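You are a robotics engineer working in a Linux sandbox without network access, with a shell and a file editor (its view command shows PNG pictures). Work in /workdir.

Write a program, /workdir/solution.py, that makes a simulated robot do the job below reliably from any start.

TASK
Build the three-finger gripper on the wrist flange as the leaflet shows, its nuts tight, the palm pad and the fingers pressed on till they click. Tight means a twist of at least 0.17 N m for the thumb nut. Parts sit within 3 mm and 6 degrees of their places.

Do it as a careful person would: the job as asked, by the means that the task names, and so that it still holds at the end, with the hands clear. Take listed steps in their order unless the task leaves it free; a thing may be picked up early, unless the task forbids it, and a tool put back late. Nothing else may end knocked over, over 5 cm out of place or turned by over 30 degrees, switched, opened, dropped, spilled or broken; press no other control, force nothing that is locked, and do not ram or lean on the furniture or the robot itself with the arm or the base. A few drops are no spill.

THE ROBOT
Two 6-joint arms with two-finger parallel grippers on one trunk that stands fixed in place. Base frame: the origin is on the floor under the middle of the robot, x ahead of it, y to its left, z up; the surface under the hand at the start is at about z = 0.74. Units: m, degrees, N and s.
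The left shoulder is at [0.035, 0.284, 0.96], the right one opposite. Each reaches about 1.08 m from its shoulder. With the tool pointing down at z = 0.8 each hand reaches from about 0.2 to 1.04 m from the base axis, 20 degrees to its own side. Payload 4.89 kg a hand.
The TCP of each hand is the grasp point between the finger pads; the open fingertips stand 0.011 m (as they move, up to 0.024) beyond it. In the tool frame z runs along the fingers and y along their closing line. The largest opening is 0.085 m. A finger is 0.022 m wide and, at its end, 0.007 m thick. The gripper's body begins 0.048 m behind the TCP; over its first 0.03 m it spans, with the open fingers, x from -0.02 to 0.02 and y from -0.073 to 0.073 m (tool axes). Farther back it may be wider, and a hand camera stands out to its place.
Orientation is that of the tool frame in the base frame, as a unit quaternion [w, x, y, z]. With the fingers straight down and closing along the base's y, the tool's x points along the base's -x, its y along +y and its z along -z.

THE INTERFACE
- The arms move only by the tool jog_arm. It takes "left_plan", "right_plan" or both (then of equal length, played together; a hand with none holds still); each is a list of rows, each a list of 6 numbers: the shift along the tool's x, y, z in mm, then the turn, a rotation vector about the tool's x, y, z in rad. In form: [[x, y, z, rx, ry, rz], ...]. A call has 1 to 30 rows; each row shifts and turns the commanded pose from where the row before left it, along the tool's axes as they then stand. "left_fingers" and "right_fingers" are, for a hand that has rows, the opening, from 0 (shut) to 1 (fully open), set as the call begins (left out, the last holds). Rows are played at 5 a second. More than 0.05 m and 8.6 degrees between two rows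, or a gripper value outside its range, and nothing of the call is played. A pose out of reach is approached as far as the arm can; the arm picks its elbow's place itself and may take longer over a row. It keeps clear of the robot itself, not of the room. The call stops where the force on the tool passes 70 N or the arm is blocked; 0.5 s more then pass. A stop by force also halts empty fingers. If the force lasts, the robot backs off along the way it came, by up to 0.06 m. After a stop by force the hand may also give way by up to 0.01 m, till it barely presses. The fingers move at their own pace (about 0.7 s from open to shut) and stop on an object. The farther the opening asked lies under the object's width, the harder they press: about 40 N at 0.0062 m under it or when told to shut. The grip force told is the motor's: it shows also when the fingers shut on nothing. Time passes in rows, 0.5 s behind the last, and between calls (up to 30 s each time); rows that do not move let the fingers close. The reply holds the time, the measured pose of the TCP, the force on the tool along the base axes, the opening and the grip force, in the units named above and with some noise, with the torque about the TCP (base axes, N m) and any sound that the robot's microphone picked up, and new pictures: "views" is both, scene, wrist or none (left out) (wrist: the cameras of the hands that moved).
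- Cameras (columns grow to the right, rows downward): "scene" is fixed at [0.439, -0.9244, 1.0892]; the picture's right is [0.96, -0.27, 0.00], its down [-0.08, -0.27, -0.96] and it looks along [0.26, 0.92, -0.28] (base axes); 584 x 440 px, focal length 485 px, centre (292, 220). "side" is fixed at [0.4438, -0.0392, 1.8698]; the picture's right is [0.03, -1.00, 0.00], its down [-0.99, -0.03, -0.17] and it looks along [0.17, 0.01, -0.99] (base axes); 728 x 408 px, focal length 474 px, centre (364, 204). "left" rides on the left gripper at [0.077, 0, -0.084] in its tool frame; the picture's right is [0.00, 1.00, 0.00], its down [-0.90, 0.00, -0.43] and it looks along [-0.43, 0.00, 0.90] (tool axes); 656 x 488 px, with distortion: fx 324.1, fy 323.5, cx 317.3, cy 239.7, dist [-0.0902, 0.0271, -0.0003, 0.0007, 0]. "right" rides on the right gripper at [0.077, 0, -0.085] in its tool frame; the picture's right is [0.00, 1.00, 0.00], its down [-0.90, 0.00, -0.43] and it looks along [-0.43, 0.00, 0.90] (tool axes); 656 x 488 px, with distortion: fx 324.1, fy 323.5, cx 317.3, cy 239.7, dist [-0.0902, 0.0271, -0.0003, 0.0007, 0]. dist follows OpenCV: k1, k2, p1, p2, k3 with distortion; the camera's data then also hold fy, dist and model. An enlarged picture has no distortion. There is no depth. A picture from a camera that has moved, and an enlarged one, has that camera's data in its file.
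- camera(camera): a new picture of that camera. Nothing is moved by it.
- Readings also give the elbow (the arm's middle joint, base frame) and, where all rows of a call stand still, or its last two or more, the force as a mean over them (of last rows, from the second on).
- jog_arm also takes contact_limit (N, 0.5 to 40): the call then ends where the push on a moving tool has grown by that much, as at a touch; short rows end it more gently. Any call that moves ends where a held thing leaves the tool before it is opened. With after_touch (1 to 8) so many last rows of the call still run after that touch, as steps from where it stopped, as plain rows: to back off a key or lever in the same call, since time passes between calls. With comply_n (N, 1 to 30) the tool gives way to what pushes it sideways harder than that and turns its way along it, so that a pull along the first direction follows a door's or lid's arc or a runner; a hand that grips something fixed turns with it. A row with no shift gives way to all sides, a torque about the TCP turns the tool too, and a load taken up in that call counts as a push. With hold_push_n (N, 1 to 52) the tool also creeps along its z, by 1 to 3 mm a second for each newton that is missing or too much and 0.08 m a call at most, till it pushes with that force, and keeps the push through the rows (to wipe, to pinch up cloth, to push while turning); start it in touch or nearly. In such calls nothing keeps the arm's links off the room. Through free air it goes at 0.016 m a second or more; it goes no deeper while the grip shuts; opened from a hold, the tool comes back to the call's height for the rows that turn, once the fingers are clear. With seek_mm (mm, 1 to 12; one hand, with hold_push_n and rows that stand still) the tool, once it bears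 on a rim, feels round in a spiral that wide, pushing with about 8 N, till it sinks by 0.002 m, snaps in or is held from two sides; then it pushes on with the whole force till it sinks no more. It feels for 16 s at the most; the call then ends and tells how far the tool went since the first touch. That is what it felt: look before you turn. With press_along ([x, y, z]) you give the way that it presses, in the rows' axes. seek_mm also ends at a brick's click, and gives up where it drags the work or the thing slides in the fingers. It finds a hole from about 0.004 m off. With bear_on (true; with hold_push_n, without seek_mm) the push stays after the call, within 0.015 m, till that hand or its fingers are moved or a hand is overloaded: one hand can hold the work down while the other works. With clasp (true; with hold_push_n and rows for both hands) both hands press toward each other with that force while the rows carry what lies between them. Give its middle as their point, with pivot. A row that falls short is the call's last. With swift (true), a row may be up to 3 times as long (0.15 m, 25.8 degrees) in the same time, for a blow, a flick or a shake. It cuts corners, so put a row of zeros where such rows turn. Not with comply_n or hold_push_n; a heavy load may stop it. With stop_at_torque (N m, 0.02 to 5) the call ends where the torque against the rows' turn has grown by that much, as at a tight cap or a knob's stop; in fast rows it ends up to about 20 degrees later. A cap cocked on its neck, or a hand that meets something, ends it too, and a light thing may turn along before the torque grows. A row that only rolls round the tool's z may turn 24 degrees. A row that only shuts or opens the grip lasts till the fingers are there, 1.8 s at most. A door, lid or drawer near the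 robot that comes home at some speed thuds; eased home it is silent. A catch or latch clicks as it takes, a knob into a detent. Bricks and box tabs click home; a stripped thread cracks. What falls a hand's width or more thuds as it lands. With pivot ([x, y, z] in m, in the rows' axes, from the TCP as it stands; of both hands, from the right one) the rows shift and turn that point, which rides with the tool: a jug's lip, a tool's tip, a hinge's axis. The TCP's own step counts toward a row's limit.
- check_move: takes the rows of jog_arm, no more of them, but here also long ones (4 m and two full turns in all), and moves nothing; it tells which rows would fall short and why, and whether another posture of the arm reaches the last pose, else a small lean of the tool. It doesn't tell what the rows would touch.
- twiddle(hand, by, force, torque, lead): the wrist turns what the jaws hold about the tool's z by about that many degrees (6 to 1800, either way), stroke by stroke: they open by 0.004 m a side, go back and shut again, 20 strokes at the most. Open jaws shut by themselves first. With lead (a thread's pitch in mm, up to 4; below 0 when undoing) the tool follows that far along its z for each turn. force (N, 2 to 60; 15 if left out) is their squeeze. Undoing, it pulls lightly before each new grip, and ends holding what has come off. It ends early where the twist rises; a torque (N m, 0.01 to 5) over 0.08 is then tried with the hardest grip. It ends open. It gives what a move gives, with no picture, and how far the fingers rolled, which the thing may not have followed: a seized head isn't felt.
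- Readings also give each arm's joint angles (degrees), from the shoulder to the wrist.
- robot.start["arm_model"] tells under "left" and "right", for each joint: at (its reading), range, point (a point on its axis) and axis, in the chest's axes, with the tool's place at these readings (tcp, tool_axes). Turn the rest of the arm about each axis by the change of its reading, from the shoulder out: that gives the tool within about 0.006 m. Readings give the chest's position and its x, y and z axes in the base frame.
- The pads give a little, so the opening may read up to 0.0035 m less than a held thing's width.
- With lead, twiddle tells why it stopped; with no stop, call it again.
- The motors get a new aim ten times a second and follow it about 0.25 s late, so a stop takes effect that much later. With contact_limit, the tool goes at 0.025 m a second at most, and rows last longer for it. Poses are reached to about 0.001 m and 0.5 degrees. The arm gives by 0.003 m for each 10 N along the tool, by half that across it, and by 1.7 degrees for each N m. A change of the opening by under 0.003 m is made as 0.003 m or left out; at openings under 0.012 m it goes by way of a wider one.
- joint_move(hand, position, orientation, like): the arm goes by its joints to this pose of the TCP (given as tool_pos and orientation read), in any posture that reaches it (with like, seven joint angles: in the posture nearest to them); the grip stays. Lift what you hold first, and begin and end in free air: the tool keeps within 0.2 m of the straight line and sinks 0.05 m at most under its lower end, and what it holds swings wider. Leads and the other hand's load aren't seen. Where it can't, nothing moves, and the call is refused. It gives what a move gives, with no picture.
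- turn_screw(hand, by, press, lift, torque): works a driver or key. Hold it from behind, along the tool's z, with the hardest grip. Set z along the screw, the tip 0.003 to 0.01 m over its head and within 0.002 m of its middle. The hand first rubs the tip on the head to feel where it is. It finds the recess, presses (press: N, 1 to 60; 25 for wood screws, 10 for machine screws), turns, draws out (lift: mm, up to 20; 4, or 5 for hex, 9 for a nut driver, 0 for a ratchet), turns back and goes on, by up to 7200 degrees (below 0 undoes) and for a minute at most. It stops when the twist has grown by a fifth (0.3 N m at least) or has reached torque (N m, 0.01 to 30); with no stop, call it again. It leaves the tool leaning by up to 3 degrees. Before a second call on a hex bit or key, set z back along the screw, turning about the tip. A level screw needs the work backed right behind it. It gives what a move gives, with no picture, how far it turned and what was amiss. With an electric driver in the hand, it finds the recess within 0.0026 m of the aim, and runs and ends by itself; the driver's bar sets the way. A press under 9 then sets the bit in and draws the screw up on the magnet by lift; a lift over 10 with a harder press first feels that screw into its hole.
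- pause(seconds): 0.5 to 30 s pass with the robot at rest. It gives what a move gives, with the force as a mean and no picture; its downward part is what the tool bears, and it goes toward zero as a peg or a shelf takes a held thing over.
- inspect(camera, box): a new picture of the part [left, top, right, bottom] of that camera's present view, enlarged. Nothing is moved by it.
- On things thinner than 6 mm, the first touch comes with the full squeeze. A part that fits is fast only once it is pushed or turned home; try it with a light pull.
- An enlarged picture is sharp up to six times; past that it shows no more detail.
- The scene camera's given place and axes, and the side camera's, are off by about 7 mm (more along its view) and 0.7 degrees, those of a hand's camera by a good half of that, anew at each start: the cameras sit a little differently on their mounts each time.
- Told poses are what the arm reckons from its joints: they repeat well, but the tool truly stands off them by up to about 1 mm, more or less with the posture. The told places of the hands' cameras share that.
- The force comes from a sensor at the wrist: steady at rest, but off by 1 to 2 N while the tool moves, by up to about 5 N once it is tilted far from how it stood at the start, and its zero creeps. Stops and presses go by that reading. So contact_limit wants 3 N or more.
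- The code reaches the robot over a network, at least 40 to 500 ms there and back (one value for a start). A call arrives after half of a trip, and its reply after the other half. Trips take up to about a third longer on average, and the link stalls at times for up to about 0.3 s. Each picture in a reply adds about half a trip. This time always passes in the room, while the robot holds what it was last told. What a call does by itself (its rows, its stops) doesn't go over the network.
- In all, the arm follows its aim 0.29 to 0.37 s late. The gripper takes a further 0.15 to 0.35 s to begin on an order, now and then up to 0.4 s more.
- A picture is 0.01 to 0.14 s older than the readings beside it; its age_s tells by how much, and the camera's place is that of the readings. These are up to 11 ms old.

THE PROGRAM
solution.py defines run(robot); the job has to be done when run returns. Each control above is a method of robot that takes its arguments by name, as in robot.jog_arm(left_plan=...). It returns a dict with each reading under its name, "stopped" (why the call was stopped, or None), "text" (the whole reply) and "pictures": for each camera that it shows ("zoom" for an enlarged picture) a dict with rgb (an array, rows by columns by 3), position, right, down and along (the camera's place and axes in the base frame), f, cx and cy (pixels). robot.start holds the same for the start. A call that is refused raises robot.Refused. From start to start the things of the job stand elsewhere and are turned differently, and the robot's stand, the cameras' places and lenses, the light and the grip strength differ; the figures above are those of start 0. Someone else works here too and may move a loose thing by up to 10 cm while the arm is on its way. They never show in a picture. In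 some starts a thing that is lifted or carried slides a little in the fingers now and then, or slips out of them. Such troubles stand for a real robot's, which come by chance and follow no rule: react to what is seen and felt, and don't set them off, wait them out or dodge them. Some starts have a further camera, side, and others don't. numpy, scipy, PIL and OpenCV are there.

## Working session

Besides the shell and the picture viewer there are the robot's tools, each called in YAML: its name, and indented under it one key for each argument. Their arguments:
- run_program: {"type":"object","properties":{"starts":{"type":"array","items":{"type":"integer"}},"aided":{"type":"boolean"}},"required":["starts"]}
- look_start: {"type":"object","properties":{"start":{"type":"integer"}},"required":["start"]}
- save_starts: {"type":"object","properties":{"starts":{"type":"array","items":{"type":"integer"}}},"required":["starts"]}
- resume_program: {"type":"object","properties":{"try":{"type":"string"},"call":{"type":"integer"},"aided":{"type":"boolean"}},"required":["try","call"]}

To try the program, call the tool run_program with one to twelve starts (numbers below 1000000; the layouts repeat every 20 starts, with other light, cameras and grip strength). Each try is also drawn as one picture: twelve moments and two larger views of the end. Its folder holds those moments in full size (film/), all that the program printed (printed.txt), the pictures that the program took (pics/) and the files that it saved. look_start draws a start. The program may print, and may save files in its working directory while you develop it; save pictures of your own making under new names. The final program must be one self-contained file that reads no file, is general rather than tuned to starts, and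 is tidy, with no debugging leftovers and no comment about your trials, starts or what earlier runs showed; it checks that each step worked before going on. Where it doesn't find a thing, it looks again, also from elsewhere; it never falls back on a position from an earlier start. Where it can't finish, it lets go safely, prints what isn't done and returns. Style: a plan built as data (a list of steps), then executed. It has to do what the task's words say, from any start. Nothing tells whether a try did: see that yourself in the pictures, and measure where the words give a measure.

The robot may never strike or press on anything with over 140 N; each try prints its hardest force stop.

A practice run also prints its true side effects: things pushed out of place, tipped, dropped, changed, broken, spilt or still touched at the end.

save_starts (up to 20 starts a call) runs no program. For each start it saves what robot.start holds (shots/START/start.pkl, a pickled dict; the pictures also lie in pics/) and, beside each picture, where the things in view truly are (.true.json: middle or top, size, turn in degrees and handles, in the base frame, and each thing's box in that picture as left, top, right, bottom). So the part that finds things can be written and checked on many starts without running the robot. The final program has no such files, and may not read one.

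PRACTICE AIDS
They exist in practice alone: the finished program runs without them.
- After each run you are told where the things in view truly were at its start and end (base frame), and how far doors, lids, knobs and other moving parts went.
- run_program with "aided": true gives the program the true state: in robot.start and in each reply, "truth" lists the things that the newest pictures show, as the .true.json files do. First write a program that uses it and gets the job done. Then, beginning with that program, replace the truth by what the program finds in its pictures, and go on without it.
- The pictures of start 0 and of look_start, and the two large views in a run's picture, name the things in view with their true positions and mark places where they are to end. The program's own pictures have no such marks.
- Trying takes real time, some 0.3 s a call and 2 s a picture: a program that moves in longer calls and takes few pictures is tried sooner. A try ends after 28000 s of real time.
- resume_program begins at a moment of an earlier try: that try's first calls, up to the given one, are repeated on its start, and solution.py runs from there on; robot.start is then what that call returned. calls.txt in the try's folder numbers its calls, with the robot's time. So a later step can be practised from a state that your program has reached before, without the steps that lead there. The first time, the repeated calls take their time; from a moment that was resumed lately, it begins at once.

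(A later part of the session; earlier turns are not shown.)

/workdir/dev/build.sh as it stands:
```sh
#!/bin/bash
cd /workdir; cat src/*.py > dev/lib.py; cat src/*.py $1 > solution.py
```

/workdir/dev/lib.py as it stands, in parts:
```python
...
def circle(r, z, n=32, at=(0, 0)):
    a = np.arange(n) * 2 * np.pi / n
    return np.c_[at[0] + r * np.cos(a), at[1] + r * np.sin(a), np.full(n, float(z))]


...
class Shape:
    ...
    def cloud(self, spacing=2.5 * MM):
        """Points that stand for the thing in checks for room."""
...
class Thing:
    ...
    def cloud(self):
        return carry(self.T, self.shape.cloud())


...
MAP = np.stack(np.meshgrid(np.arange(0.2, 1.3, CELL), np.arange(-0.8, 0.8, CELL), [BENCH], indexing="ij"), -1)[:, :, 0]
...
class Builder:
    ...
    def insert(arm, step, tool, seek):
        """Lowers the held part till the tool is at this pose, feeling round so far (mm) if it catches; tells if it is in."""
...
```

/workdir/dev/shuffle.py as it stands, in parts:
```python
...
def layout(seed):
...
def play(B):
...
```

```bash
cd /workdir && cat src/f_grips.py dev/shuffle.py
```

```text
# ---------------------------------------------------------------------------------------------------------- grips

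@dataclass
class Hold:
    """Two faces to take a thing by: the point between them, the jaws' turns, the width, and how far the tips pass it."""
    point: tuple
    turns: tuple
    width: float
    past: float
    builds: tuple = ()      # the tool's tilts at which the thing can be built in from this hold
    skew: float = 0
    aside: float = 0        # how far off the pads' middle the point lies, for a grip with their corners
    cost: float = 0


@dataclass(eq=False)
class Grip:
    T: np.ndarray           # the tool's pose in the thing's frame
    width: float
    builds: bool
    cost: float


ROUND, ACROSS, ALONG = tuple(range(0, 360, 15)), (0, 180), (90, 270)
HOLDS = {
    "servo": [Hold((1, 0, 20), ACROSS, 28, 8, (0,)), Hold((12, 0, 14), ACROSS, 28, 5), Hold((12, 0, 14), ALONG, 46, 5)],
    "sleeve": [Hold((0, 0, 18), ROUND, 18, 7, (0,)), Hold((0, 0, 14), ROUND[::3], 18, 5)],
    "guide": [Hold((*carry(frame(rz=a), (49, 0, 0))[:2], 17), (a + side,), 32, 9, (0,), cost=0.5 * (side == 0))
              for a in (0, 120, 240) for side in ACROSS],
    "cam": [Hold((0, 0, 12.5), ROUND, 21.9, 5, (0,))],
    "slider": [Hold((0, 0, 17), ALONG, 14, 4, (0, 15, -15)), Hold((0, 0, 17), ACROSS, 16, 3.3, (0,), cost=0.3),
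               Hold((-3, 0, 6), ALONG, 38, 4), Hold((-3, 0, 7), ACROSS, 20, 4)],
    "cover": [Hold((0, 0, 14), ROUND, 20, 6.5, (0,))],
    "nut": [Hold((0, 0, 12.5), ROUND, 23.8, 7, (0,)), Hold((0, 0, 10), ROUND, 23.8, 0.8, aside=2.7, cost=2)],
    "pad": [Hold((0, 0, 8), ROUND, 31, 4.5, (0,)), Hold((0, 0, 8), ROUND, 31, 2, aside=6, cost=1.5)],
    "finger": [Hold((3, 0, 58), ACROSS, 17.9, 11, (0,)), Hold((3, 0, 30), ACROSS, 17.9, 5, cost=0.5),
               Hold((0.4, 0, 11), ALONG, 21, 0, skew=3.5),
               Hold((0.4, 0, 8), ALONG, 21, 6, skew=2), Hold((4, 0, 32), ALONG, 20, 6, skew=8, cost=1)],
}
STAND_OFF = 55 * MM
MOST_TILT = 56


@lru_cache(maxsize=None)
def grips_of(kind):
    """All grips on such a thing in which the hand touches it with the pads alone."""
    shape, grips = SHAPES[kind], []
    points = np.concatenate([shape.cloud(), shape.points[::2]])
    for hold in HOLDS[kind]:
        middles, halves = hand_boxes(round(hold.width + 3))
        offsets = [(hold.aside, 0), (-hold.aside, 0)] if hold.aside else [(0, 0), (0, 2.5), (0, 5)]
        for turn, tilt, (aside, shy) in itertools.product(hold.turns, range(-180, 180, 15), offsets):
            T = (frame(np.multiply(hold.point, MM), ry=hold.skew) @ frame(rz=turn) @ frame(ry=tilt) @ DOWN
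                 @ frame((aside * MM, 0, (hold.past - shy) * MM - fingertip(hold.width * MM))))
            if abs(tilt) < MOST_TILT or len(RESTS[kind]) > 1:
                if box_gaps(carry(inv(T), points), middles, halves).min() > 0.25 * MM:
                    grips.append(Grip(T, hold.width * MM, tilt in hold.builds, hold.cost + 0.06 * shy ** 2))
    return grips


def tilt_of(T):
    return angle(T[:3, 2], -Z)


def handling(arm, tool, width, ways, points, least=1.2 * MM):
    """The cost of having the jaws round this width here and leaving along the ways, and the opening to use."""
    if arm.posture(tool) is None:
        return math.inf, None
    rel = points - tool[:3, 3]
    points = points[np.linalg.norm(rel[:, :2], axis=1) < 0.1 + 1.3 * (points[:, 2] - BENCH)]
    for play in (10 * MM, 6 * MM):
        at = tool @ frame((fingertip(width) - fingertip(width + play)) * Z)
        tips, body = room_for(arm, at, width + play, points)
        for way, share in itertools.product(ways, (1, 0.6, 0.3)):
            if min(tips, body) > 0:
                tips, body = np.minimum((tips, body), room_for(arm, shifted(at, share * way), width + play, points))
        if tips > least and body > 2 * least:
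            joints = arm.posture(at)[0]
            return (2 * max(0, 1 - tips / (5 * MM)) ** 2 + 3 * max(0, 1 - body / (12 * MM)) ** 2 + (play < 8 * MM)
                    + 0.5 * (joints[5] / 150) ** 4 + 2 * max(0, 1 - joints[2] / 45, joints[2] / 15 - 9.7)), width + play
    return math.inf, None


@dataclass
class Move:
    """One pick and place."""
    thing: Thing
    arm: Arm
    grip: Grip
    opening: float
    target: np.ndarray
    builds: bool


class Planner:
    """Plans how a loose thing gets to one of its seats, by way of free spots on the bench where that is needed."""

    def __init__(self, bench, thing, seats=(), entry=0.0):
        self.bench, self.thing, self.seats, self.entry = bench, thing, seats, entry
        self.points = bench.obstacles(but=thing)
        self.costs = {}
        self.effort = 0

    def cost(self, arm, tool, width, rise):
        key = (arm.side, width, rise, *np.round(tool[:3].ravel() * 2000).astype(int))
        if key not in self.costs:
            self.costs[key] = handling(arm, tool, width, [-STAND_OFF * tool[:3, 2], rise * Z], self.points)
        return self.costs[key]

    def moves(self, start, targets, builds):
        """The moves from this pose to one of the targets, the best first."""
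        queue, rise, ups = [], self.bench.rise(Thing(self.thing.kind, start)), np.array(targets)[:, 2, :3]
        self.effort += 1
        for grip in grips_of(self.thing.kind):
            pick = start @ grip.T
            if (grip.builds or not builds) and tilt_of(pick) < MOST_TILT:
                tilts = np.degrees(np.arccos(np.clip(-ups @ grip.T[:3, 2], -1, 1)))
                for arm, k in itertools.product(self.bench.arms, np.flatnonzero(tilts < MOST_TILT)):
                    cost = (grip.cost + (tilt_of(pick) / 45) ** 2 + (tilts[k] / (20 if builds else 45)) ** 2
                            - 2 * arm.sign * pick[1, 3] + 0.3 * (arm is not self.bench.busy))
                    queue.append((cost, len(queue), arm, grip, targets[k], None))
        heapq.heapify(queue)
        while queue:
            cost, n, arm, grip, target, opening = heapq.heappop(queue)
            if opening:
                yield Move(self.thing, arm, grip, opening, target, builds)
                continue
            taking, opening = self.cost(arm, start @ grip.T, grip.width, rise)
            failures = sum(a is arm and np.less(apart(T, start @ grip.T), (0.02, 20)).all() for a, T in self.bench.failed)
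            if opening and failures < 2:
                putting, fits = self.cost(arm, target @ grip.T, grip.width, self.entry + 0.015 if builds else 0.03)
                if fits:
                    heapq.heappush(queue, (cost + taking + putting + failures, n, arm, grip, target, opening))

    @cached_property
    def spots(self):
        """Roomy places on the bench, the handiest first."""
        bench = self.bench
        taken = bench.footprints(bench.others(self.thing))
        taken[cell_of(bench.clutter)] = True
        room, radius = distance_transform_edt(~taken) * CELL, self.thing.shape.radius
        cost = (-12 * np.minimum(room - radius, 0.07) + 2 * np.maximum(abs(np.linalg.norm(MAP[..., :2], axis=2) - 0.62), 0.1)
                + 0.7 * np.linalg.norm(MAP - self.thing.middle, axis=2))
        cost[(room < radius + 0.012) | (distance_transform_edt(bench.top) * CELL < radius + 0.02)
             | (np.linalg.norm(MAP - bench.built[0].middle, axis=2) < 0.13 + radius)] = math.inf
        spots = []
        while len(spots) < 4 and cost.min() < math.inf:
            spots.append(MAP[np.unravel_index(cost.argmin(), cost.shape)])
            cost[np.linalg.norm(MAP - spots[-1], axis=2) < 0.08] = math.inf
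        return spots

    def lays(self, rests):
        """For each of the rests and each spot, the thing's poses there at all turns."""
        return ([frame(spot, rz=turn) @ rest for turn in range(0, 360, 30)] for rest in rests for spot in self.spots)

    def stagings(self, start, last):
        """Moves to a free spot, first those that leave the thing the most upright; the last leaves it fit to build in."""
        kind = self.thing.kind
        rests = [rest for rest in sorted(RESTS[kind], key=lambda rest: -rest[2, 2])
                 if not last or any(g.builds and tilt_of(rest @ g.T) < MOST_TILT for g in grips_of(kind))]
        for targets in self.lays(rests):
            tried = []
            for move in self.moves(start, targets, False):
                if not any(move.target is target for target in tried):
                    tried.append(move.target)
                    yield move
                if len(tried) == 3:
                    break

    def first_move(self, start, stops):
        """The first move of a way to a seat with so many stops on the bench; None if there is none."""
        if stops == 0:
            return next(self.moves(start, self.seats, True), None)
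        for move in itertools.islice(self.stagings(start, stops == 1), 24):
            if self.effort > 400:
                break
            if self.first_move(move.target, stops - 1):
                return move

    def onward(self, stops):
        self.effort = 0
        return self.first_move(self.thing.T, stops)

    def aside(self):
        """A move that just takes the thing to a free spot; None if there is none."""
        return next(self.stagings(self.thing.T, False), None)

    def resting_place(self, arm):
        """A free spot's pose for the thing that this arm holds; None if it can't be set down."""
        def cost(target):
            tool = target @ inv(arm.load.T)
            return self.cost(arm, tool, arm.width, 0.03)[0] + (tilt_of(tool) / 45) ** 2 + apart(tool, arm.T)[1] / 400
        targets = [T for turns in self.lays(RESTS[self.thing.kind]) for T in turns if tilt_of(T @ inv(arm.load.T)) < 60]
        return min((T for T in targets if cost(T) < math.inf), key=cost, default=None)
# offline: planner on reshuffled layouts
import sys,re; sys.path.insert(0,'/workdir/dev')
from util import *
from scipy.spatial import cKDTree
lib.print=lambda *a,**k:None
RUNS=sorted(r.split('/')[-1] for r in glob.glob('/workdir/runs/02[59]_start*'))
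def layout(seed):
    rng=np.random.default_rng(seed); run=RUNS[seed%20]
    ck=min(int(re.findall(r'ck(\d+)',f)[0]) for f in glob.glob(f'/workdir/runs/{run}/ck*'))
    B=restored(run,ck); b=B.bench
    for t in sorted(b.loose,key=lambda t:-t.shape.radius):
        tree=cKDTree(b.obstacles(but=t)[:,:2]); rest=RESTS[t.kind][rng.integers(USUAL_RESTS.get(t.kind,1))]
        for _ in range(60):
            p=np.r_[t.middle[:2]+rng.normal(0,0.05,2),BENCH]
            n=Thing(t.kind,frame(p,rz=rng.uniform(0,360))@rest); c=n.cloud()
            if b.top[cell_of(c)].all() and tree.query(c[:,:2])[0].min()>0.008 and p[0]>0.37 and abs(p[1])<0.5 and length((p-[0.035,np.sign(p[1])*0.284,BENCH]))<1.02:
                t.T=n.T; break
    for a in b.arms: a.T=a.aim=b.parking(a)
    b.search=lambda *a:None; b.confirm=lambda t,*a:b.loose.append(t)
    return B
def play(B):
    b=B.bench; n=0; soft=0
    def go(arm,goal):
        for o in b.arms:
            if o is not arm:
                if apart(o.aim,b.parking(o))[0]>.01 and b.route(o,b.parking(o)) is None: raise GiveUp('no way to park')
                o.T=o.aim=b.parking(o)
        if b.route(arm,goal) is None: raise Trouble('route')
        arm.T=arm.aim=goal; b.busy=arm
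    for k,step in enumerate(PLAN):
        for it in range(14):
            try: m=B.choose(step)
            except Trouble: return f'NOWAY {step.kind} '+str([(P6(t.T).round().tolist(),t.middle.round(3).tolist()) for t in b.loose if t.kind==step.kind])
            arm=m.arm; tool=m.thing.T@m.grip.T; arm.gap=m.opening; n+=1
            try: go(arm,tool@frame(-STAND_OFF*Z))
            except Trouble: b.failed.append((arm,tool)); soft+=1; continue
            b.loose.remove(m.thing); arm.load=Thing(m.thing.kind,inv(m.grip.T)); arm.gap=arm.width=m.grip.width
            arm.T=arm.aim=shifted(tool,b.rise(m.thing)*Z)
            try: go(arm,shifted(m.target@m.grip.T,(step.entry*MM+HOVER if m.builds else .025)*Z))
            except Trouble: return f'NOCARRY {m.thing.kind} {m.builds} {P6(tool)} -> {P6(m.target@m.grip.T)}'
            arm.load=None; arm.gap=m.opening; arm.T=arm.aim=m.target@m.grip.T@frame(-STAND_OFF*Z)
            (b.built if m.builds else b.loose).append(Thing(m.thing.kind,m.target))
            if m.builds: b.needed[step.kind]-=1; break
        else: return f'LOOP {step.kind}'
    return f'ok moves {n} unroutable picks {soft}'
if __name__=='__main__':
    for seed in range(int(sys.argv[1]),int(sys.argv[2])):
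        t=time.time()
        try: r=play(layout(seed))
        except Exception as e: r='EXC '+repr(e)
        print(seed,r,f'{time.time()-t:.0f}s',flush=True)
```

```bash
cd /workdir && cat src/e_bench.py
```

```text
# ---------------------------------------------------------------------------------------------------------- bench

SIGHT = unit([-0.146, 0, 0.989])        # a line of sight, in the tool frame, that passes well clear of the jaws
SURVEY = [(0.44, 0.36), (0.44, 0.12), (0.66, 0.12), (0.86, 0.12), (0.88, 0.36), (0.66, 0.36)]
CALIBRATION = [(0, 0, 0, 0.34), (0, 0, 24, 0.25), (75, 22, 0, 0.25), (140, 0, 0, 0.24), (0, 0, -20, 0.26),
               (-75, -22, 0, 0.25), (-140, 0, 12, 0.24)]        # the hand's turn, its two tilts, and its distance
ROUNDS = [(0, 0, 12, 0.33), (110, 18, -10, 0.31), (-110, -18, -10, 0.31)]       # standpoints round the flange, likewise
SEARCH_ORDER = ["guide", "cover", "cam", "slider", "servo", "finger", "pad", "nut", "sleeve"]
LYING = (4, 4, 1.5, 4, 4, 6)            # how far a loose thing may be off its last pose, in mm and degrees
FLAT = (4, 4, 0.05, 0.05, 0.05, 3)
CARRY = 35 * MM                         # how high a load is carried over the bare bench
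CELL = 5 * MM
MAP = np.stack(np.meshgrid(np.arange(0.2, 1.3, CELL), np.arange(-0.8, 0.8, CELL), [BENCH], indexing="ij"), -1)[:, :, 0]
JAWS = [0, 1, 6, 7]                     # which of the hand's boxes are the fingertips


def cell_of(points):
    """The indices of the map's cells under the points."""
    cells = np.round((points - MAP[0, 0])[..., :2] / CELL).astype(np.int32)
    return tuple(np.moveaxis(np.clip(cells, 0, np.subtract(MAP.shape[:2], 1)), -1, 0))


def around(thing, margin):
    """Points that span the thing and a margin."""
    return (carry(thing.T, thing.shape.corners[::3])[:, None] + margin * np.r_[np.eye(3), -np.eye(3)]).reshape(-1, 3)


def box_gaps(points, middles, halves):
    """How far each box stays from the points, up to 20 mm."""
    points = points[((points > (middles - halves).min(0) - 0.02) & (points < (middles + halves).max(0) + 0.02)).all(1)]
    outside = np.maximum(abs(points[:, None] - middles) - halves, 0)
    return np.sqrt(np.einsum("ijk,ijk->ij", outside, outside).min(0, initial=0.02 ** 2))


def room_for(arm, T, gap, points, load=None, spare=8):
    """How far the fingertips, and the rest with the load, stay from the points and the bench; below 0 out of reach."""
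    posture = arm.posture(T, spare)
    if posture is None or arm.sign * T[1, 3] < -0.22:
        return -1, -1
    middles, halves = hand_boxes(round(gap / MM))
    points = points[abs(points[:, :2] - T[:2, 3]).max(1) < 0.4]
    gaps = np.minimum(box_gaps(carry(inv(T), points), middles, halves),
                      T[2, 3] + middles @ T[2, :3] - halves @ abs(T[2, :3]) - BENCH)
    if load is not None:
        at, shape = T @ load.T, load.shape
        sides = box_gaps(carry(inv(at), points), shape.middle[None], np.ptp(shape.corners, axis=0)[None] / 2)
        gaps = np.r_[gaps, sides, carry(at, shape.corners)[:, 2].min() - BENCH]
    balls = posture[1]
    lowest = (balls[:, 2] - balls[:, 3]).min()
    tall = points[points[:, 2] > lowest - 0.02]
    wrist = (np.linalg.norm(tall[:, None] - balls[:, :3], axis=2) - balls[:, 3]).min(initial=lowest - BENCH)
    return gaps[JAWS].min(), min(np.delete(gaps, JAWS).min(), wrist)


class Bench:
    """What stands where, and the means to look at it and to get about in it."""

    def __init__(self, robot, needed):
        self.arms = [Arm(robot, "right"), Arm(robot, "left")]
        self.busy = None                    # the arm that worked last
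        self.failed = []                    # arms and tool poses with which a pick went wrong
        self.needed = needed                # how many of each kind are not yet built in
        self.fixtures, self.built, self.loose = [], [], []
        self.clutter = np.zeros((0, 3))     # points that stand for all that is on the bench and has no model
        self.top = self.charted = None      # the map's cells that are surely on the bench; the same with a wide rim
        self.first_views = []               # the bench as it was at first
        self.surveyed = False

    @property
    def things(self):
        return self.fixtures + self.built + self.loose

    def obstacles(self, but=None):
        return np.concatenate([self.clutter] + [t.cloud() for t in self.things if t is not but])

    def others(self, thing):
        return [t for t in self.things if t is not thing]

    def off_axis(self, points):
        """How far the nearest of the points is from the flange's axis."""
        return np.linalg.norm((points - self.built[0].T[:3, 3]).reshape(-1, 3)[:, :2], axis=1).min()

    def rise(self, thing):
        """How far the thing has to be lifted to come clear of the built parts round it."""
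        points = np.concatenate([t.cloud() for t in self.built])
        near = np.linalg.norm((points - thing.middle)[:, :2], axis=1) < thing.shape.radius
        return max(0.03, points[near, 2].max(initial=0) + 0.012 - thing.cloud()[:, 2].min())

    # Getting about

    def route(self, arm, goal):
        """Poses to pass on the way to the goal that keep the hand and its load clear; None if there are none."""
        start, points = arm.aim, self.obstacles()

        def room(T):
            return min(room_for(arm, T, arm.gap, points, arm.load, 4))

        def roomy(T, share):
            wanted = min(r + 0.15 * length(T[:3, 3] - end[:3, 3]) - MM for end, r in ends)
            return room(T) >= share * np.clip(wanted, 0, 15 * MM)

        def clear(a, b, share=1):
            return all(roomy(T, share) for T in arm.way(a, b, 0.02 * share))

        def raised(T, z, pull):
            return shifted(T, max(z - T[2, 3], 0) * Z + pull * unit((arm.base - T[:3, 3]) * [1, 1, 0]))

        def lowest(T):
            sink = carry(T @ arm.load.T, arm.load.shape.corners)[:, 2].min() - BENCH - CARRY
            return next((T[2, 3] + z for z in np.arange(0, 0.2, 8 * MM) - sink if roomy(shifted(T, z * Z), 1)), 2.0)
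        ends = [(T, room(T)) for T in (start, goal)]
        if arm.load:        # a load stays low, so that it has no long way to fall
            line = [start] + arm.way(start, goal, 0.02)
            least, k = maximum_filter([start[2, 3], *map(lowest, line[1:-1]), goal[2, 3]], 3), np.arange(len(line))
            stops = [shifted(T, (np.max(least - 0.02 * abs(k - i)) - T[2, 3]) * Z) for i, T in enumerate(line)] + [goal]
            if all(clear(a, b, 0.55) for a, b in zip([start] + stops, stops)):
                return stops
        if clear(start, goal):
            return [goal]
        for z, pull in sorted(itertools.product(BENCH + np.arange(0.07, 0.32, 0.03), (0, 0.06, 0.14)), key=sum):
            ups = [next((W for W in (raised(T, z, 0), raised(T, z, pull)) if room(W) > 0 and clear(T, W)), None)
                   for T in (start, goal)]
            if all(W is not None for W in ups):
                stops = [ups[0], raised(start, z, pull), raised(goal, z, pull), ups[1]]
                if all(map(clear, stops, stops[1:])):
                    return stops + [goal]

    def travel(self, arm, goal):
        """Takes the hand to the goal through free air, with the other arm out of the way."""
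        for other in self.arms:
            if other is not arm and apart(other.T, self.parking(other))[0] > 0.01:
                self.go(other, self.parking(other))
        self.busy = arm
        self.go(arm, goal)

    def go(self, arm, goal):
        stops = self.route(arm, goal)
        if stops is None:
            raise Trouble(f"the {arm.side} hand has no clear way")
        arm.move(*stops)

    def back_off(self, arm):
        """Draws the hand straight out of a tight place, and lets go of what holds it back."""
        for _ in range(5):
            if not 0 <= min(room_for(arm, arm.T, arm.gap, self.obstacles(), arm.load, 0)) < 3 * MM:
                break
            if not arm.feel(arm.T, Z if arm.load else -arm.T[:3, 2], (4, 8, 12, 16, 20), 15):
                arm.load = None
                arm.set_jaws(arm.gap + 8 * MM)

    @staticmethod
    def parking(arm):
        return frame((0.45, 0.5 * arm.sign, BENCH + 0.34)) @ DOWN

    # Looking

    def look_from(self, arm, target, distance, turns=(0,), tilt=(0, 0)):
        """Aims the hand's camera at the target; tells whether there was a pose to do it from."""
        points, outward = self.obstacles(), frame(rz=bearing(target - arm.base))
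        for lean, turn in itertools.product(range(0, 41, 8), turns):
            T = outward @ frame(ry=-lean) @ inv(outward) @ frame(rx=tilt[0], ry=tilt[1]) @ frame(rz=turn) @ DOWN
            sight = T[:3, :3] @ SIGHT
            T[:3, 3] = target + sight * distance / sight[2] - T[:3, :3] @ arm.camera[:3, 3]
            if min(room_for(arm, T, arm.gap, points)) > 15 * MM and self.route(arm, T):
                self.travel(arm, T)
                return True
        return False

    def arms_for(self, place):
        """The arms, first the one that has the shorter way to this place."""
        return sorted(self.arms, key=lambda arm: length(arm.T[:3, 3] - place) - 0.5 * arm.sign * place[1])

    def sweep(self, shift=(0, 0)):
        """Views of the whole bench."""
        views = []
        for arm in sorted(self.arms, key=lambda arm: -apart(arm.T, self.parking(arm))[0]):
            for x, y in SURVEY:
                if self.look_from(arm, np.array([x + shift[0], arm.sign * (y + shift[1]), BENCH]), 0.39):
                    views.append(arm.look())
        return views

    def survey(self):
        """Finds the flange, calibrates both cameras on it, and maps the bench."""
        views = []
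        for shift in ((0, 0), (0.08, -0.12), (-0.08, 0.12)):
            views += self.sweep(shift)
            for arm in self.arms:
                tints = np.concatenate([tints_of(v.image[::8, ::8]).reshape(-1, 3) for v in views if v.arm is arm])
                arm.grey = np.median(tints[tints[:, 2] > math.log(60), :2], 0)
            flanges = [t for arm in self.arms for t in find([v for v in views if v.arm is arm], "flange", 1, [])]
            self.built = sorted((t for t in flanges if t.score > 0.45), key=lambda t: -t.score)[:1]
            if self.built:
                break
        else:
            raise GiveUp("the wrist flange is nowhere to be seen")
        self.first_views = views[:2 * len(SURVEY)]
        for arm in sorted(self.arms, key=lambda arm: -apart(arm.T, self.parking(arm))[0]):
            flange = self.built[0]
            close = [arm.look(carry(flange.T, flange.shape.corners)) for turn, *tilt, distance in CALIBRATION
                     if self.look_from(arm, carry(flange.T, 20 * MM * Z), distance, (turn, turn / 2), tilt)]
            self.built = [calibrate(arm, close, flange)]
            views += close[:1]
        self.fixtures = [refitted(views, Thing("rack", level(t.T, BENCH)), FLAT, 4 * MM)
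                         for t in find(views, "rack", 1, self.things)[:1] if t.score > 0.42]
        self.chart(views)
        self.take_stock(views)
        self.search()
        self.surveyed = True

    def take_stock(self, views, fallen=False, floors=(BENCH,)):
        """Looks again at the loose things that the views don't bear out, and looks in them for all that are missing."""
        for thing in list(self.loose):
            seen = rated(views, refitted(views, thing, LYING, 3 * MM, self.things, most=300), self.others(thing))
            if seen.shown and seen.score < 0.42:
                print("   doubts", thing.kind, thing.middle.round(3), seen.score)  # dev
                self.loose.remove(thing)
                self.confirm(thing)
        doubtful = []
        for view in views:
            view.scope = view.scope & self.charted[cell_of(view.ground())]
        for kind, missing in self.missing().items():
            found = find(views, kind, missing, self.things, fallen, floors)
            print("   found", kind, [(t.middle.round(3).tolist(), round(float(t.score), 2)) for t in found[:missing + 2]])  # dev
            if fallen: keep(views, self, kind)  # dev
            sure = [t for t in found if t.score > 0.7 and not fallen and sum(t.score > 0.62 for t in found) <= missing]
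            doubtful += [t for t in found[:missing + 2] if t not in sure]
            for thing in sure:
                self.note(thing)
        for thing in sorted(doubtful, key=lambda t: -t.score):
            if thing.kind in self.missing() and not any(overlap(thing, t) for t in self.things):
                self.confirm(thing, 0.72 if fallen else 0.58)

    def confirm(self, thing, least=0.58):
        """Takes a close look at what may be a part; where the bench was not bare before, it has to score this much."""
        for arm in self.arms_for(thing.middle):
            if self.look_from(arm, thing.middle, 0.23, (0, 60, -60, 120, -120)):
                seen = self.sight(arm.look(around(thing, 30 * MM)), thing)
                if seen and self.charted[cell_of(seen.middle)]:
                    if seen.score > least or self.top[cell_of(seen.middle)] and not self.clutter_at(seen, -5 * MM).any():
                        self.note(seen)
                return

    def sight(self, view, thing):
        """The loose thing as a close view shows it, or None if it is not there."""
        others, guesses, rests, found = self.others(thing), [thing], RESTS[thing.kind], []
        view.discount(others)
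        for widely in (False, True):
            if widely:
                floor = max(BENCH, thing.cloud()[:, 2].min())
                places = [p for p, _ in likely_places([view], thing.kind, others, range(len(rests)), {BENCH, floor})[:2]]
                guesses = [t for place in [np.r_[thing.middle[:2], floor], *places]
                           for t in likely_poses(view, thing.kind, place, rests, 4)]
            free = max((examined(view, t, LYING, others) for t in guesses), key=lambda t: t.merit)
            free = examined(view, free, LYING, others, reach=MM)
            floor = floor_under(free, others)
            flat = examined(view, laid_flat(free, floor), (4, 4, 0.05, 0.03, 0.03, 6), others, reach=1.5 * MM)
            alike = abs(flat.middle - free.middle)[2] < 5 * MM and angle(flat.T[2, :3], free.T[2, :3]) < 5
            best = flat if flat.score > free.score - 0.12 * (alike or free.cloud()[:, 2].min() < BENCH - 1.5 * MM) else free
            print(f"   sight {thing.kind} {free.score:.2f} flat {flat.score:.2f} moved", six(inv(thing.T) @ best.T), "free-flat", six(inv(flat.T) @ free.T))  # dev
            debug(view, [best], others, "sight")  # dev
            found.append(best)
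            if best.score > 0.62:
                break
        return max((t for t in found if t.score > 0.5), key=lambda t: t.score, default=None)

    def clutter_at(self, thing, margin):
        return np.linalg.norm((self.clutter - thing.middle)[:, :2], axis=1) < thing.shape.radius + margin

    def note(self, thing):
        """Takes the thing for a loose part; clutter charted at its place was the thing itself."""
        self.loose.append(thing)
        if not self.surveyed or self.clutter_at(thing, -5 * MM).any():
            self.clutter = self.clutter[~self.clutter_at(thing, 20 * MM)]

    def missing(self):
        counts = {kind: n - sum(t.kind == kind for t in self.loose) for kind, n in self.needed.items()}
        return {kind: counts[kind] for kind in SEARCH_ORDER if counts.get(kind, 0) > 0}

    def search(self, place=None):
        """Looks for what is missing: for changes near the place, on the flange, for any changes, then all over afresh."""
        stages = [self.search_flange, partial(self.search_changes, self.first_views),
                  partial(self.search_bench, (0.04, 0.05)), partial(self.search_bench, (-0.05, -0.07))]
        if place is not None:
            near = sorted(self.first_views, key=lambda v: length(v.pixels(np.r_[place[:2], BENCH]) - v.size / 2))[:3]
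            stages.insert(int(self.off_axis(place) < 0.06), partial(self.search_changes, near))
        for stage in stages:
            if self.missing():
                print("   searching", self.missing(), getattr(stage, "func", stage).__name__, place, "cpu", round(time.process_time()))  # dev
                stage()

    def search_changes(self, earlier_views):
        views = []
        for earlier in sorted(earlier_views, key=lambda v: (v.arm is not self.busy, v.arm.side)):
            if self.route(earlier.arm, earlier.tool):
                self.travel(earlier.arm, earlier.tool)
                views.append(earlier.arm.look())
                views[-1].keep_to_changes(earlier)
        self.take_stock(views, True)

    def search_flange(self):
        flange, views = self.built[0], []
        arm = self.arms_for(flange.middle)[0]
        for turn, *tilt, distance in ROUNDS:
            if self.look_from(arm, flange.middle, distance, (turn, turn / 2), tilt):
                views.append(arm.look())
                views[-1].keep_to(carry(flange.T, np.r_[circle(130, 0), circle(100, 110)] * MM))
        self.take_stock(views, True, BENCH + np.arange(0, 0.09, 0.014))

    def search_bench(self, shift):
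        self.take_stock(self.sweep(shift), True)

    def chart(self, views):
        """Marks the bare bench, finds the leaflet's stand, and takes whatever else is on the bench for clutter."""
        bare, pale = np.zeros((2, *MAP.shape[:2]), bool)
        for view in views:
            red, yellow, light = np.moveaxis(tints_of(view.image) - view.grey, 2, 0)
            plain = (abs(red) < 0.1) & (abs(yellow) < 0.11) & (light > -0.5) & (light < 0.3)
            plain &= cv2.blur(np.linalg.norm(view.field(), axis=2), (5, 5)) < 0.2
            masks = sample(np.dstack([plain, (light > 0.2) & (abs(red) < 0.25)]).astype(np.float32), view.pixels(MAP))
            bare |= (masks[..., 0] > 0.9) & view.covers(MAP)
            pale |= (masks[..., 1] > 0.5) & view.covers(MAP)
        patches = label(binary_opening(bare, iterations=2))[0]
        bare &= binary_dilation(patches == np.bincount(patches[patches > 0]).argmax(), iterations=3)
        top = cv2.fillConvexPoly(np.zeros(bare.shape, np.uint8), cv2.convexHull(np.argwhere(bare)[:, ::-1]), 1) > 0
        covered = top & ~bare & ~binary_dilation(self.footprints(self.things), iterations=2)
        patches, count = label(binary_opening(binary_closing(covered, iterations=2), iterations=5))
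        if count:
            self.find_leaflet(views, MAP[patches == np.bincount(patches[pale], minlength=2)[1:].argmax() + 1])
        covered &= ~binary_dilation(self.footprints(self.fixtures), iterations=4)
        heights = np.minimum(3 * CELL * distance_transform_edt(covered), 0.1)
        self.clutter = np.concatenate([(MAP + z * Z)[::2, ::2][heights[::2, ::2] > z] for z in np.arange(0.016, 0.1, 0.012)])
        self.top, self.charted = binary_erosion(top, iterations=3), binary_dilation(top, iterations=8)

    def find_leaflet(self, views, patch):
        """Fits the leaflet's stand to the near edge of the patch of bench that it covers."""
        rows = np.unique(patch[:, 1])
        if len(rows) * CELL > 0.3:
            front = np.array([patch[patch[:, 1] == y, 0].min() for y in rows])
            slope, x = siegelslopes(front, rows)
            y = np.mean(rows[abs(front - x - slope * rows) < 0.015][[0, -1]])
            guess = Thing("leaflet", frame((x + slope * y, y, BENCH), rz=-math.degrees(math.atan(slope))))
            self.fixtures.append(refitted(views, guess, (10, 20, 0.1, 0.1, 0.1, 3), 10 * MM))

    @staticmethod
    def footprints(things):
        mask = np.zeros(MAP.shape[:2], np.uint8)
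        for thing in things:
            cells = np.column_stack(cell_of(carry(thing.T, thing.shape.corners))[::-1]).astype(np.int32)
            cv2.fillConvexPoly(mask, cv2.convexHull(cells), 1)
        return mask > 0
```

```bash
cd /workdir && cat src/a_geometry.py src/d_arm.py
```

```text
"""Builds the three-finger gripper on the wrist flange, in the leaflet's order.

Parts are found by fitting edge models to the hand cameras' pictures. Each one is taken with a grip that is checked
against everything round it (by way of a free spot on the bench where it first has to be turned), measured again in the
jaws just over its place, put in by feel, and checked. Shapes are written in mm; all else is in m, degrees and N.
"""
import heapq
import itertools
import math
import time  # dev
from collections import Counter
from dataclasses import dataclass, replace
from functools import cached_property, lru_cache, partial

import cv2
import numpy as np
from scipy.ndimage import (binary_closing, binary_dilation, binary_erosion, binary_opening, distance_transform_edt,
                           find_objects, label, maximum_filter)
from scipy.optimize import least_squares
from scipy.spatial.transform import Rotation
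from scipy.stats import siegelslopes

MM = 0.001
X, Y, Z = np.eye(3)


class Trouble(Exception):
    """A try at a step went wrong; the step may be tried again."""


class Dropped(Trouble):
    """The held thing has left the jaws near this place."""

    def __init__(self, place):
        super().__init__("it slipped out of the jaws")
        self.place = place


class GiveUp(Exception):
    """The job cannot be finished."""


MISHAPS = (Trouble, ValueError, LookupError, ArithmeticError, cv2.error)        # the latter: a picture that makes no sense


# ------------------------------------------------------------------------------------------------------- geometry

def unit(v):
    v = np.asarray(v, float)
    return v / np.maximum(np.linalg.norm(v, axis=-1, keepdims=True), 1e-12)


def length(v):
    return float(np.linalg.norm(v))


def wrap(angle, period=360):
    return (angle + period / 2) % period - period / 2


def pose(R, p):
    T = np.eye(4)
    T[:3, :3], T[:3, 3] = R, p
    return T


def frame(p=(0, 0, 0), rx=0, ry=0, rz=0):
    return pose(Rotation.from_euler("xyz", [rx, ry, rz], degrees=True).as_matrix(), p)


def twist(v):
    """The pose for a shift v[:3] and a rotation vector v[3:]."""
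    return pose(cv2.Rodrigues(np.array(v[3:], float))[0], v[:3])


def untwist(T):
    return np.r_[T[:3, 3], Rotation.from_matrix(T[:3, :3]).as_rotvec()]


def inv(T):
    return pose(T[:3, :3].T, -T[:3, :3].T @ T[:3, 3])


def carry(T, points):
    return np.asarray(points, float) @ T[:3, :3].T + T[:3, 3]


def shifted(T, by):
    return pose(T[:3, :3], T[:3, 3] + by)


def apart(A, B):
    """Distance and angle between two poses."""
    d = untwist(inv(A) @ B)
    return length(d[:3]), math.degrees(length(d[3:]))


def angle(a, b):
    return math.degrees(math.acos(max(-1.0, min(1.0, float(a @ b)))))


def bearing(v):
    return math.degrees(math.atan2(v[1], v[0]))


def swing(a, b):
    """The shortest turn that takes direction a to direction b, as a rotation vector."""
    axis = np.cross(a, b)
    return math.radians(angle(a, b)) * (unit(axis) if length(axis) > 1e-9 else unit(np.cross(a, a[[1, 2, 0]] + X)))


def turned(T, rotvec, about):
    """T turned about a point, in the base frame."""
    return twist(np.r_[about, rotvec]) @ shifted(T, -np.asarray(about))


def lattice(x, y, z, step):
    """Points this far apart that reach x, y and z to either side of the origin."""
    return np.reshape(np.meshgrid(*[np.arange(-round(r / step), round(r / step) + 1) * step for r in (x, y, z)]), (3, -1)).T


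def level(T, z):
    """T set upright at height z."""
    return frame((T[0, 3], T[1, 3], z), rz=bearing(T[:3, 0]))


DOWN = frame(ry=180)



# ----------------------------------------------------------------------------------------------------------- arms

STILL = [0.0] * 6
FULL_GAP = 0.085


def lean_and_turn(T):
    """A tool's orientation as a lean from the vertical (a rotation vector) and a turn about the vertical."""
    lean = swing(-Z, T[:3, 2])
    return lean, bearing(twist(np.r_[0, 0, 0, -lean])[:3, :3] @ T[:3, 1]) - 90


class Arm:
    """One arm: its readings, its kinematics, and its moves."""

    def __init__(self, robot, side):
        self.robot, self.side = robot, side
        self.sign = 1 if side == "left" else -1
        self.clicked = False                # whether a click has been heard during this arm's moves
        self.read(robot.start)
        self.aim = self.T                   # the commanded pose
        self.lens = robot.start["pictures"][side]
        self.camera = inv(self.T) @ camera_pose(self.lens)
        self.grey = np.zeros(2)             # the bench's redness and yellowness in this camera
        self.load = None                    # the thing in the jaws, with its pose in the tool frame
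        self.width = 0.0                    # how wide that thing is between the jaws
        model = robot.start["arm_model"][side]
        chest = pose(np.transpose(robot.start["chest axes"]), robot.start["chest position"])
        at = carry(chest, model["point"] + [model["tcp"]])
        across = chest[:3, :3] @ model["axis"][1]

        def span(i, j):
            return length(np.cross(at[j] - at[i], across))
        self.base, self.range = at[0], np.array(model["range"])[[0, 1, 3, 4, 5, 6]]
        self.upper, self.fore, self.link = span(1, 3), span(3, 4), span(5, 6) / math.sqrt(2)
        self.offset = (at[5] - at[0]) @ across
        self.hand = length(at[7] - at[6]) + self.link

    def read(self, reply):
        w, x, y, z = reply[self.side + "_orientation"]
        self.T = pose(Rotation.from_quat([x, y, z, w]).as_matrix(), reply[self.side + "_tool_pos"])
        self.gap = reply[self.side + "_finger_gap"]
        self.force = np.array(reply.get(self.side + "_mean force", reply[self.side + "_ft_force"]))  # dev
        self.clicked |= any(line.startswith("heard") and ("snap" in line or "click" in line)
                            for line in reply.get("text", "").splitlines())
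        self.joints = np.array(reply[self.side + "_joint angles"])[[0, 1, 3, 4, 5, 6]]
        self.reply = reply
        return reply

    def posture(self, T, spare=8):
        """The joint angles for a tool pose and balls (x, y, z, radius) round the wrist; None if it is out of reach."""
        z = T[:3, 2]
        wrist = T[:3, 3] - self.hand * z
        out = wrist - self.base
        if math.hypot(out[0], out[1]) < 0.25:
            return None
        pan = math.atan2(out[1], out[0]) - math.asin(self.offset / math.hypot(out[0], out[1]))
        ahead, across = np.array([math.cos(pan), math.sin(pan), 0]), np.array([-math.sin(pan), math.cos(pan), 0])
        link = unit(np.cross(z, across))
        u, v = (out - self.link * link) @ ahead, (out - self.link * link)[2]
        bend = (u * u + v * v - self.upper ** 2 - self.fore ** 2) / (2 * self.upper * self.fore)
        if abs(bend) >= 1:
            return None
        elbow = math.acos(bend)
        lift = math.atan2(u, v) - math.atan2(self.fore * math.sin(elbow), self.upper + self.fore * bend)
        roll = math.atan2(-T[:3, 0] @ np.cross(link, z), T[:3, 1] @ np.cross(link, z))
        q = np.degrees([-self.sign * pan, lift, elbow, lift + elbow + math.atan2(link[2], link @ ahead),
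                        math.acos(-self.sign * z @ across), self.sign * roll])
        if (q < self.range[:, 0] + spare).any() or (q > self.range[:, 1] - spare).any() or q[2] < 2 + 2 * spare:
            return None
        joint = wrist - self.link * link
        forearm = joint - self.offset * across
        balls = [(T[:3, 3] - 0.15 * z, 0.045), (wrist, 0.06), (wrist - 0.03 * z, 0.055), (joint, 0.06),
                 (joint - 0.03 * link, 0.055), (forearm, 0.06), (forearm - 0.3 * self.offset * across, 0.055)]
        return q, np.array([np.r_[p, r] for p, r in balls])

    def way(self, start, goal, step):
        """Poses from start to goal, turning the way round that the last joint allows."""
        (lean0, turn0), (lean1, turn1) = lean_and_turn(start), lean_and_turn(goal)
        turn = wrap(turn1 - turn0)
        ends = [self.posture(T, -3) for T in (start, goal)]
        if all(ends):
            change = ends[1][0] - ends[0][0]
            turn += 360 * round((self.sign * (change[5] - change[0]) - turn) / 360)
        swept = math.hypot(math.degrees(length(lean1 - lean0)), turn) * 1.1
        n = max(1, math.ceil(length(goal[:3, 3] - start[:3, 3]) / step), math.ceil(swept / 8))
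        return [twist(np.r_[(1 - s) * start[:3, 3] + s * goal[:3, 3], (1 - s) * lean0 + s * lean1])
                @ frame(rz=turn0 + s * turn) @ DOWN for s in np.arange(1, n + 1) / n]

    def ask(self, control, **arguments):
        try:
            return getattr(self.robot, control)(**arguments)
        except self.robot.Refused as refusal:
            raise Trouble(f"the robot refused {control}: {refusal}") from None

    def play(self, poses, gap=None, **options):
        """Plays a list of poses; tells whether they ran to their end."""
        if gap is not None:
            options[self.side + "_fingers"] = float(np.clip(gap / FULL_GAP, 0, 1))
        for i in range(0, len(poses), 30):
            batch, before = poses[i:i + 30], self.T
            rows = [(untwist(inv(a) @ b) * [1000, 1000, 1000, 1, 1, 1]).tolist() for a, b in zip([self.aim] + batch, batch)]
            stopped = self.read(self.ask("jog_arm", **{self.side + "_plan": rows}, **options))["stopped"]
            self.aim = self.T if stopped else batch[-1]
            if self.load and "left the tool" in str(stopped):
                self.read(self.ask("jog_arm", **{self.side + "_plan": [STILL] * 5, self.side + "_fingers": 0}))
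            if self.load and self.gap < self.width - 7.5 * MM:
                self.load, place = None, (self.T if stopped else before)[:3, 3]
                if self.gap > 3 * MM:       # the jaws have shut on something else, such as a stud
                    self.set_jaws(self.width + 6 * MM)
                    self.move(self.aim @ frame(-0.03 * Z), step=0.012)
                raise Dropped(place)
            if stopped:
                return False
        return True

    def set_jaws(self, gap):
        self.play([self.aim], gap)
        self.play([self.aim])

    def move(self, *goals, step=0.03):
        """Goes through free air by way of the goals."""
        for _ in range(3):
            poses = []
            for goal in goals:
                poses += self.way(poses[-1] if poses else self.aim, goal, step)
            if not self.play(poses + [poses[-1]]):
                print("   STOP", [six(T) for T in goals], self.reply["text"])  # dev
                raise Trouble(f"the {self.side} arm was stopped")
            off, turn = apart(self.T, goals[-1])
            if off < 0.002 and turn < 1.2:
                return
            self.aim, goals = self.T, goals[-1:]
        raise Trouble(f"the {self.side} arm does not reach its pose")

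    def feel(self, goal, back, distances, limit):
        """Nears the goal by these distances (mm) till something pushes back this hard; tells whether the way was free."""
        poses = [shifted(goal, d * MM * back) for d in distances]
        free = self.play(self.way(self.aim, poses[0], 5 * MM) + poses[1:], contact_limit=limit)
        self.aim = self.T
        return free

    def push(self, force, seconds, **options):
        """Presses straight down for a while."""
        self.play([self.aim] * round(5 * seconds), hold_push_n=force, press_along=(-self.T[2, :3]).tolist(), **options)
        self.aim = self.T

    def twiddle(self, **options):
        self.read(self.ask("twiddle", hand=self.side, **options))
        self.aim = self.T
        return self.reply

    def meets_twist(self, torque):
        """Takes hold of what is between the jaws and turns it clockwise; tells whether it resists with this torque."""
        opening = self.gap
        if -self.sign * self.joints[5] > 110:
            self.move(self.aim @ frame(rz=-60))
        self.set_jaws(0)
        more = np.clip(torque - self.reply[self.side + "_ft_torque"][2], 0.05, torque + 0.05)
        self.play([self.aim @ frame(rz=turn) for turn in range(4, 44, 4)], stop_at_torque=float(more))
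        met = "torque grew" in str(self.reply["stopped"])
        self.set_jaws(opening)
        return met

    def look(self, points=None):
        """An enlarged picture of these points, or of all that the jaws leave in view."""
        height, width = self.lens["rgb"].shape[:2]
        box = np.array([0.2 * width, 0, 0.77 * width, 0.57 * height])
        if points is not None:
            local = carry(inv(self.T @ self.camera), points)
            xy = np.clip(local[:, :2] / np.maximum(local[:, 2:], 0.02), -1, 1)
            squeeze = 1 + self.lens.get("dist", [0])[0] * np.sum(xy * xy, 1, keepdims=True)
            uv = xy * squeeze * self.lens["f"] + [self.lens["cx"], self.lens["cy"]]
            half = np.array([width, height]) * np.clip(np.max((np.ptp(uv, axis=0) + 20) / [width, height]), 1 / 6, 1) / 2
            middle = np.clip((uv.min(0) + uv.max(0)) / 2, half, [width, height] - half)
            box = np.r_[middle - half, middle + half]
        reply = self.ask("inspect", camera=self.side, box=[int(round(v)) for v in box])
        return View(reply["pictures"]["zoom"], self)
```

```bash
cd /workdir && cat dev/util.py | head -60 && cat > /tmp/dead.py <<'EOF'
import sys; sys.path.insert(0,'/workdir/dev')
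from shuffle import *
import builtins
def draw(B,name,mark):
    b=B.bench; S=900; img=np.full((int(1.1*S),int(1.5*S),3),255,np.uint8)
    def px(p): return np.c_[((0.75-p[:,1])*S),((1.3-p[:,0])*S)].astype(int)
    top=MAP[b.top]
    for q in px(top): cv2.circle(img,tuple(map(int,q)),2,(225,225,225),-1)
    for t in b.things:
        c=(0,0,255) if t.kind==mark and t in b.loose else (0,0,0)
        for q in px(t.cloud()): cv2.circle(img,tuple(map(int,q)),1,c,-1)
    for q in px(b.clutter): cv2.circle(img,tuple(map(int,q)),1,(255,0,0),-1)
    cv2.imwrite(name,img); return img
ims=[]
for seed,kind in ((0,'slider'),(14,'slider'),(62,'cover'),(1,'pad')):
    B=layout(seed); r=play(B); builtins.print(seed,r)
    ims.append(draw(B,f'/tmp/d{seed}.png',kind))
    pickle.dump(None,open('/tmp/none','wb'))
cv2.imwrite('/tmp/a.png',cv2.resize(np.vstack([np.hstack(ims[:2]),np.hstack(ims[2:])]),None,fx=.6,fy=.6,interpolation=cv2.INTER_AREA))
EOF
dev/build.sh dev/harness.py; export NOBUILD=1; python /tmp/dead.py
```

```text
import sys,pickle,glob,json,time,os
sys.path.insert(0,'/workdir/dev')
os.system('cat /workdir/src/*.py > /workdir/dev/lib.py') if not os.environ.get('NOBUILD') else None
from lib import *
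import lib
np.set_printoptions(precision=2,suppress=True,linewidth=200)
NAMES={'servo motor':'servo','spacer sleeve':'sleeve','guide plate':'guide','cam disc':'cam','finger slider':'slider','cover plate':'cover','thumb nut':'nut','palm pad':'pad','gripper finger':'finger'}
class FakeRobot:
    def __init__(s,k): s.start=pickle.load(open(f'/workdir/shots/{k}/start.pkl','rb'))
def survey(k):
    r=FakeRobot(k); A={s:Arm(r,s) for s in ('left','right')}; V=[]
    for p in pickle.load(open(glob.glob(f'/workdir/runs/0[01][019]_start{k}/survey.pkl')[0],'rb')):
        a=A[p['hand']]; a.T=p['tool']; V.append(View(p,a))
    return A,V
def truth(k):
    out={}
    for f in glob.glob(f'/workdir/shots/{k}/pics/*.true.json'):
        for t in json.load(open(f))['things']:
            if t['name'] in NAMES: out[tuple(t['centre'])]=t
    return list(out.values())
def overlay(v,things,zoom=1,others=(),col=(0,255,0)):
    im=cv2.resize(v.rgb,None,fx=zoom,fy=zoom,interpolation=cv2.INTER_CUBIC).copy()
    if things:
        for u in (v.pixels(v.edges_of(things,others,3000)[0])+.5)*zoom-.5:
            cv2.circle(im,(int(round(u[0]*16)),int(round(u[1]*16))),10,col,-1,cv2.LINE_AA,4)
    return im
def crop(v,things,size=300,others=(),pad=1.3,draw=True):
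    t=things[0]; r=t.shape.radius*pad/v.pixel_size(t.middle); z=size/2/r; c=v.pixels(t.middle)
    im=cv2.warpAffine(v.rgb,np.array([[z,0,size/2-z*c[0]],[0,z,size/2-z*c[1]]]),(size,size),flags=cv2.INTER_CUBIC)
    if draw:
      for u in (v.pixels(v.edges_of(things,others,3000)[0])-c)*z+size/2:
        cv2.circle(im,(int(round(u[0]*16)),int(round(u[1]*16))),9,(0,255,0),-1,cv2.LINE_AA,4)
    return im
def caption(im,s): cv2.putText(im,s,(3,14),0,.45,(255,255,0),1,cv2.LINE_AA); return im
def show(ims,cols,out='/tmp/a.png',scale=1):
    h=max(i.shape[0] for i in ims); w=max(i.shape[1] for i in ims)
    W=np.zeros((h*((len(ims)+cols-1)//cols),w*cols,3),np.uint8)
    for k,i in enumerate(ims): W[k//cols*h:k//cols*h+i.shape[0],k%cols*w:k%cols*w+i.shape[1]]=i
    if scale!=1: W=cv2.resize(W,None,fx=scale,fy=scale,interpolation=cv2.INTER_AREA)
    cv2.imwrite(out,W[...,::-1])
def P6(T): return np.r_[T[:3,3]*1000,Rotation.from_matrix(T[:3,:3]).as_euler('xyz',degrees=True)].round(1)
def calibrated(k,run='012'):
    d=pickle.load(open(f'/workdir/runs/{run}_start{k}/cal.pkl','rb')); b=Bench(FakeRobot(k%20),{}); V=[]
    for a in b.arms: a.camera=d['cam'][a.side]; a.grey=d['grey'][a.side]
    for p in d['pics']:
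        a=[a for a in b.arms if a.side==p['hand']][0]; a.T=p['tool']; a.gap=p['gap']; V.append(View(p,a))
    b.built=[Thing('flange',d['flange'])]
    return b,V
class FA: pass
def dview(run,name):
    d=pickle.load(open(glob.glob(f'/workdir/runs/{run}/{name}*.pkl')[0],'rb')); a=FA(); a.T=d['tool']; a.camera=d['camera']; a.gap=d['gap']; a.grey=d['grey']; a.side=d['side']
    v=View(dict(rgb=d['rgb'],f=d['f'],cx=d['centre'][0]+.5,cy=d['centre'][1]+.5),a)
    return v,[Thing(*t) for t in d['things']],[Thing(*t) for t in d['others']]
def kept(run,name):
    d=pickle.load(open(glob.glob(f'/workdir/runs/{run}/{name}*.pkl')[0],'rb')); V=[]
    for p in d['views']:
        a=FA(); a.T=p['tool']; a.camera=p['camera']; a.gap=p['gap']; a.grey=p['grey']; a.side=p['side']
        V.append(View(dict(rgb=cv2.imdecode(p['jpg'],1),f=p['f'],cx=p['centre'][0]+.5,cy=p['centre'][1]+.5),a))
    return V,[[Thing(*t) for t in L] for L in d['things']]
def restored(run,call):
0 NOWAY slider [([1012.0, -371.0, 750.0, 90.0, 0.0, 180.0], [1.015, -0.358, 0.75])]
14 NOWAY slider [([884.0, -53.0, 750.0, -90.0, 0.0, -25.0], [0.887, -0.04, 0.75])]
62 NOWAY cover [([953.0, -196.0, 740.0, 0.0, 0.0, -72.0], [0.953, -0.196, 0.75])]
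1 NOCARRY pad False [ 951.6 -283.5  769.8 -180.    30.   -96.1] -> [ 739.6 -176.5  769.8 -180.    30.  -165. ]
```

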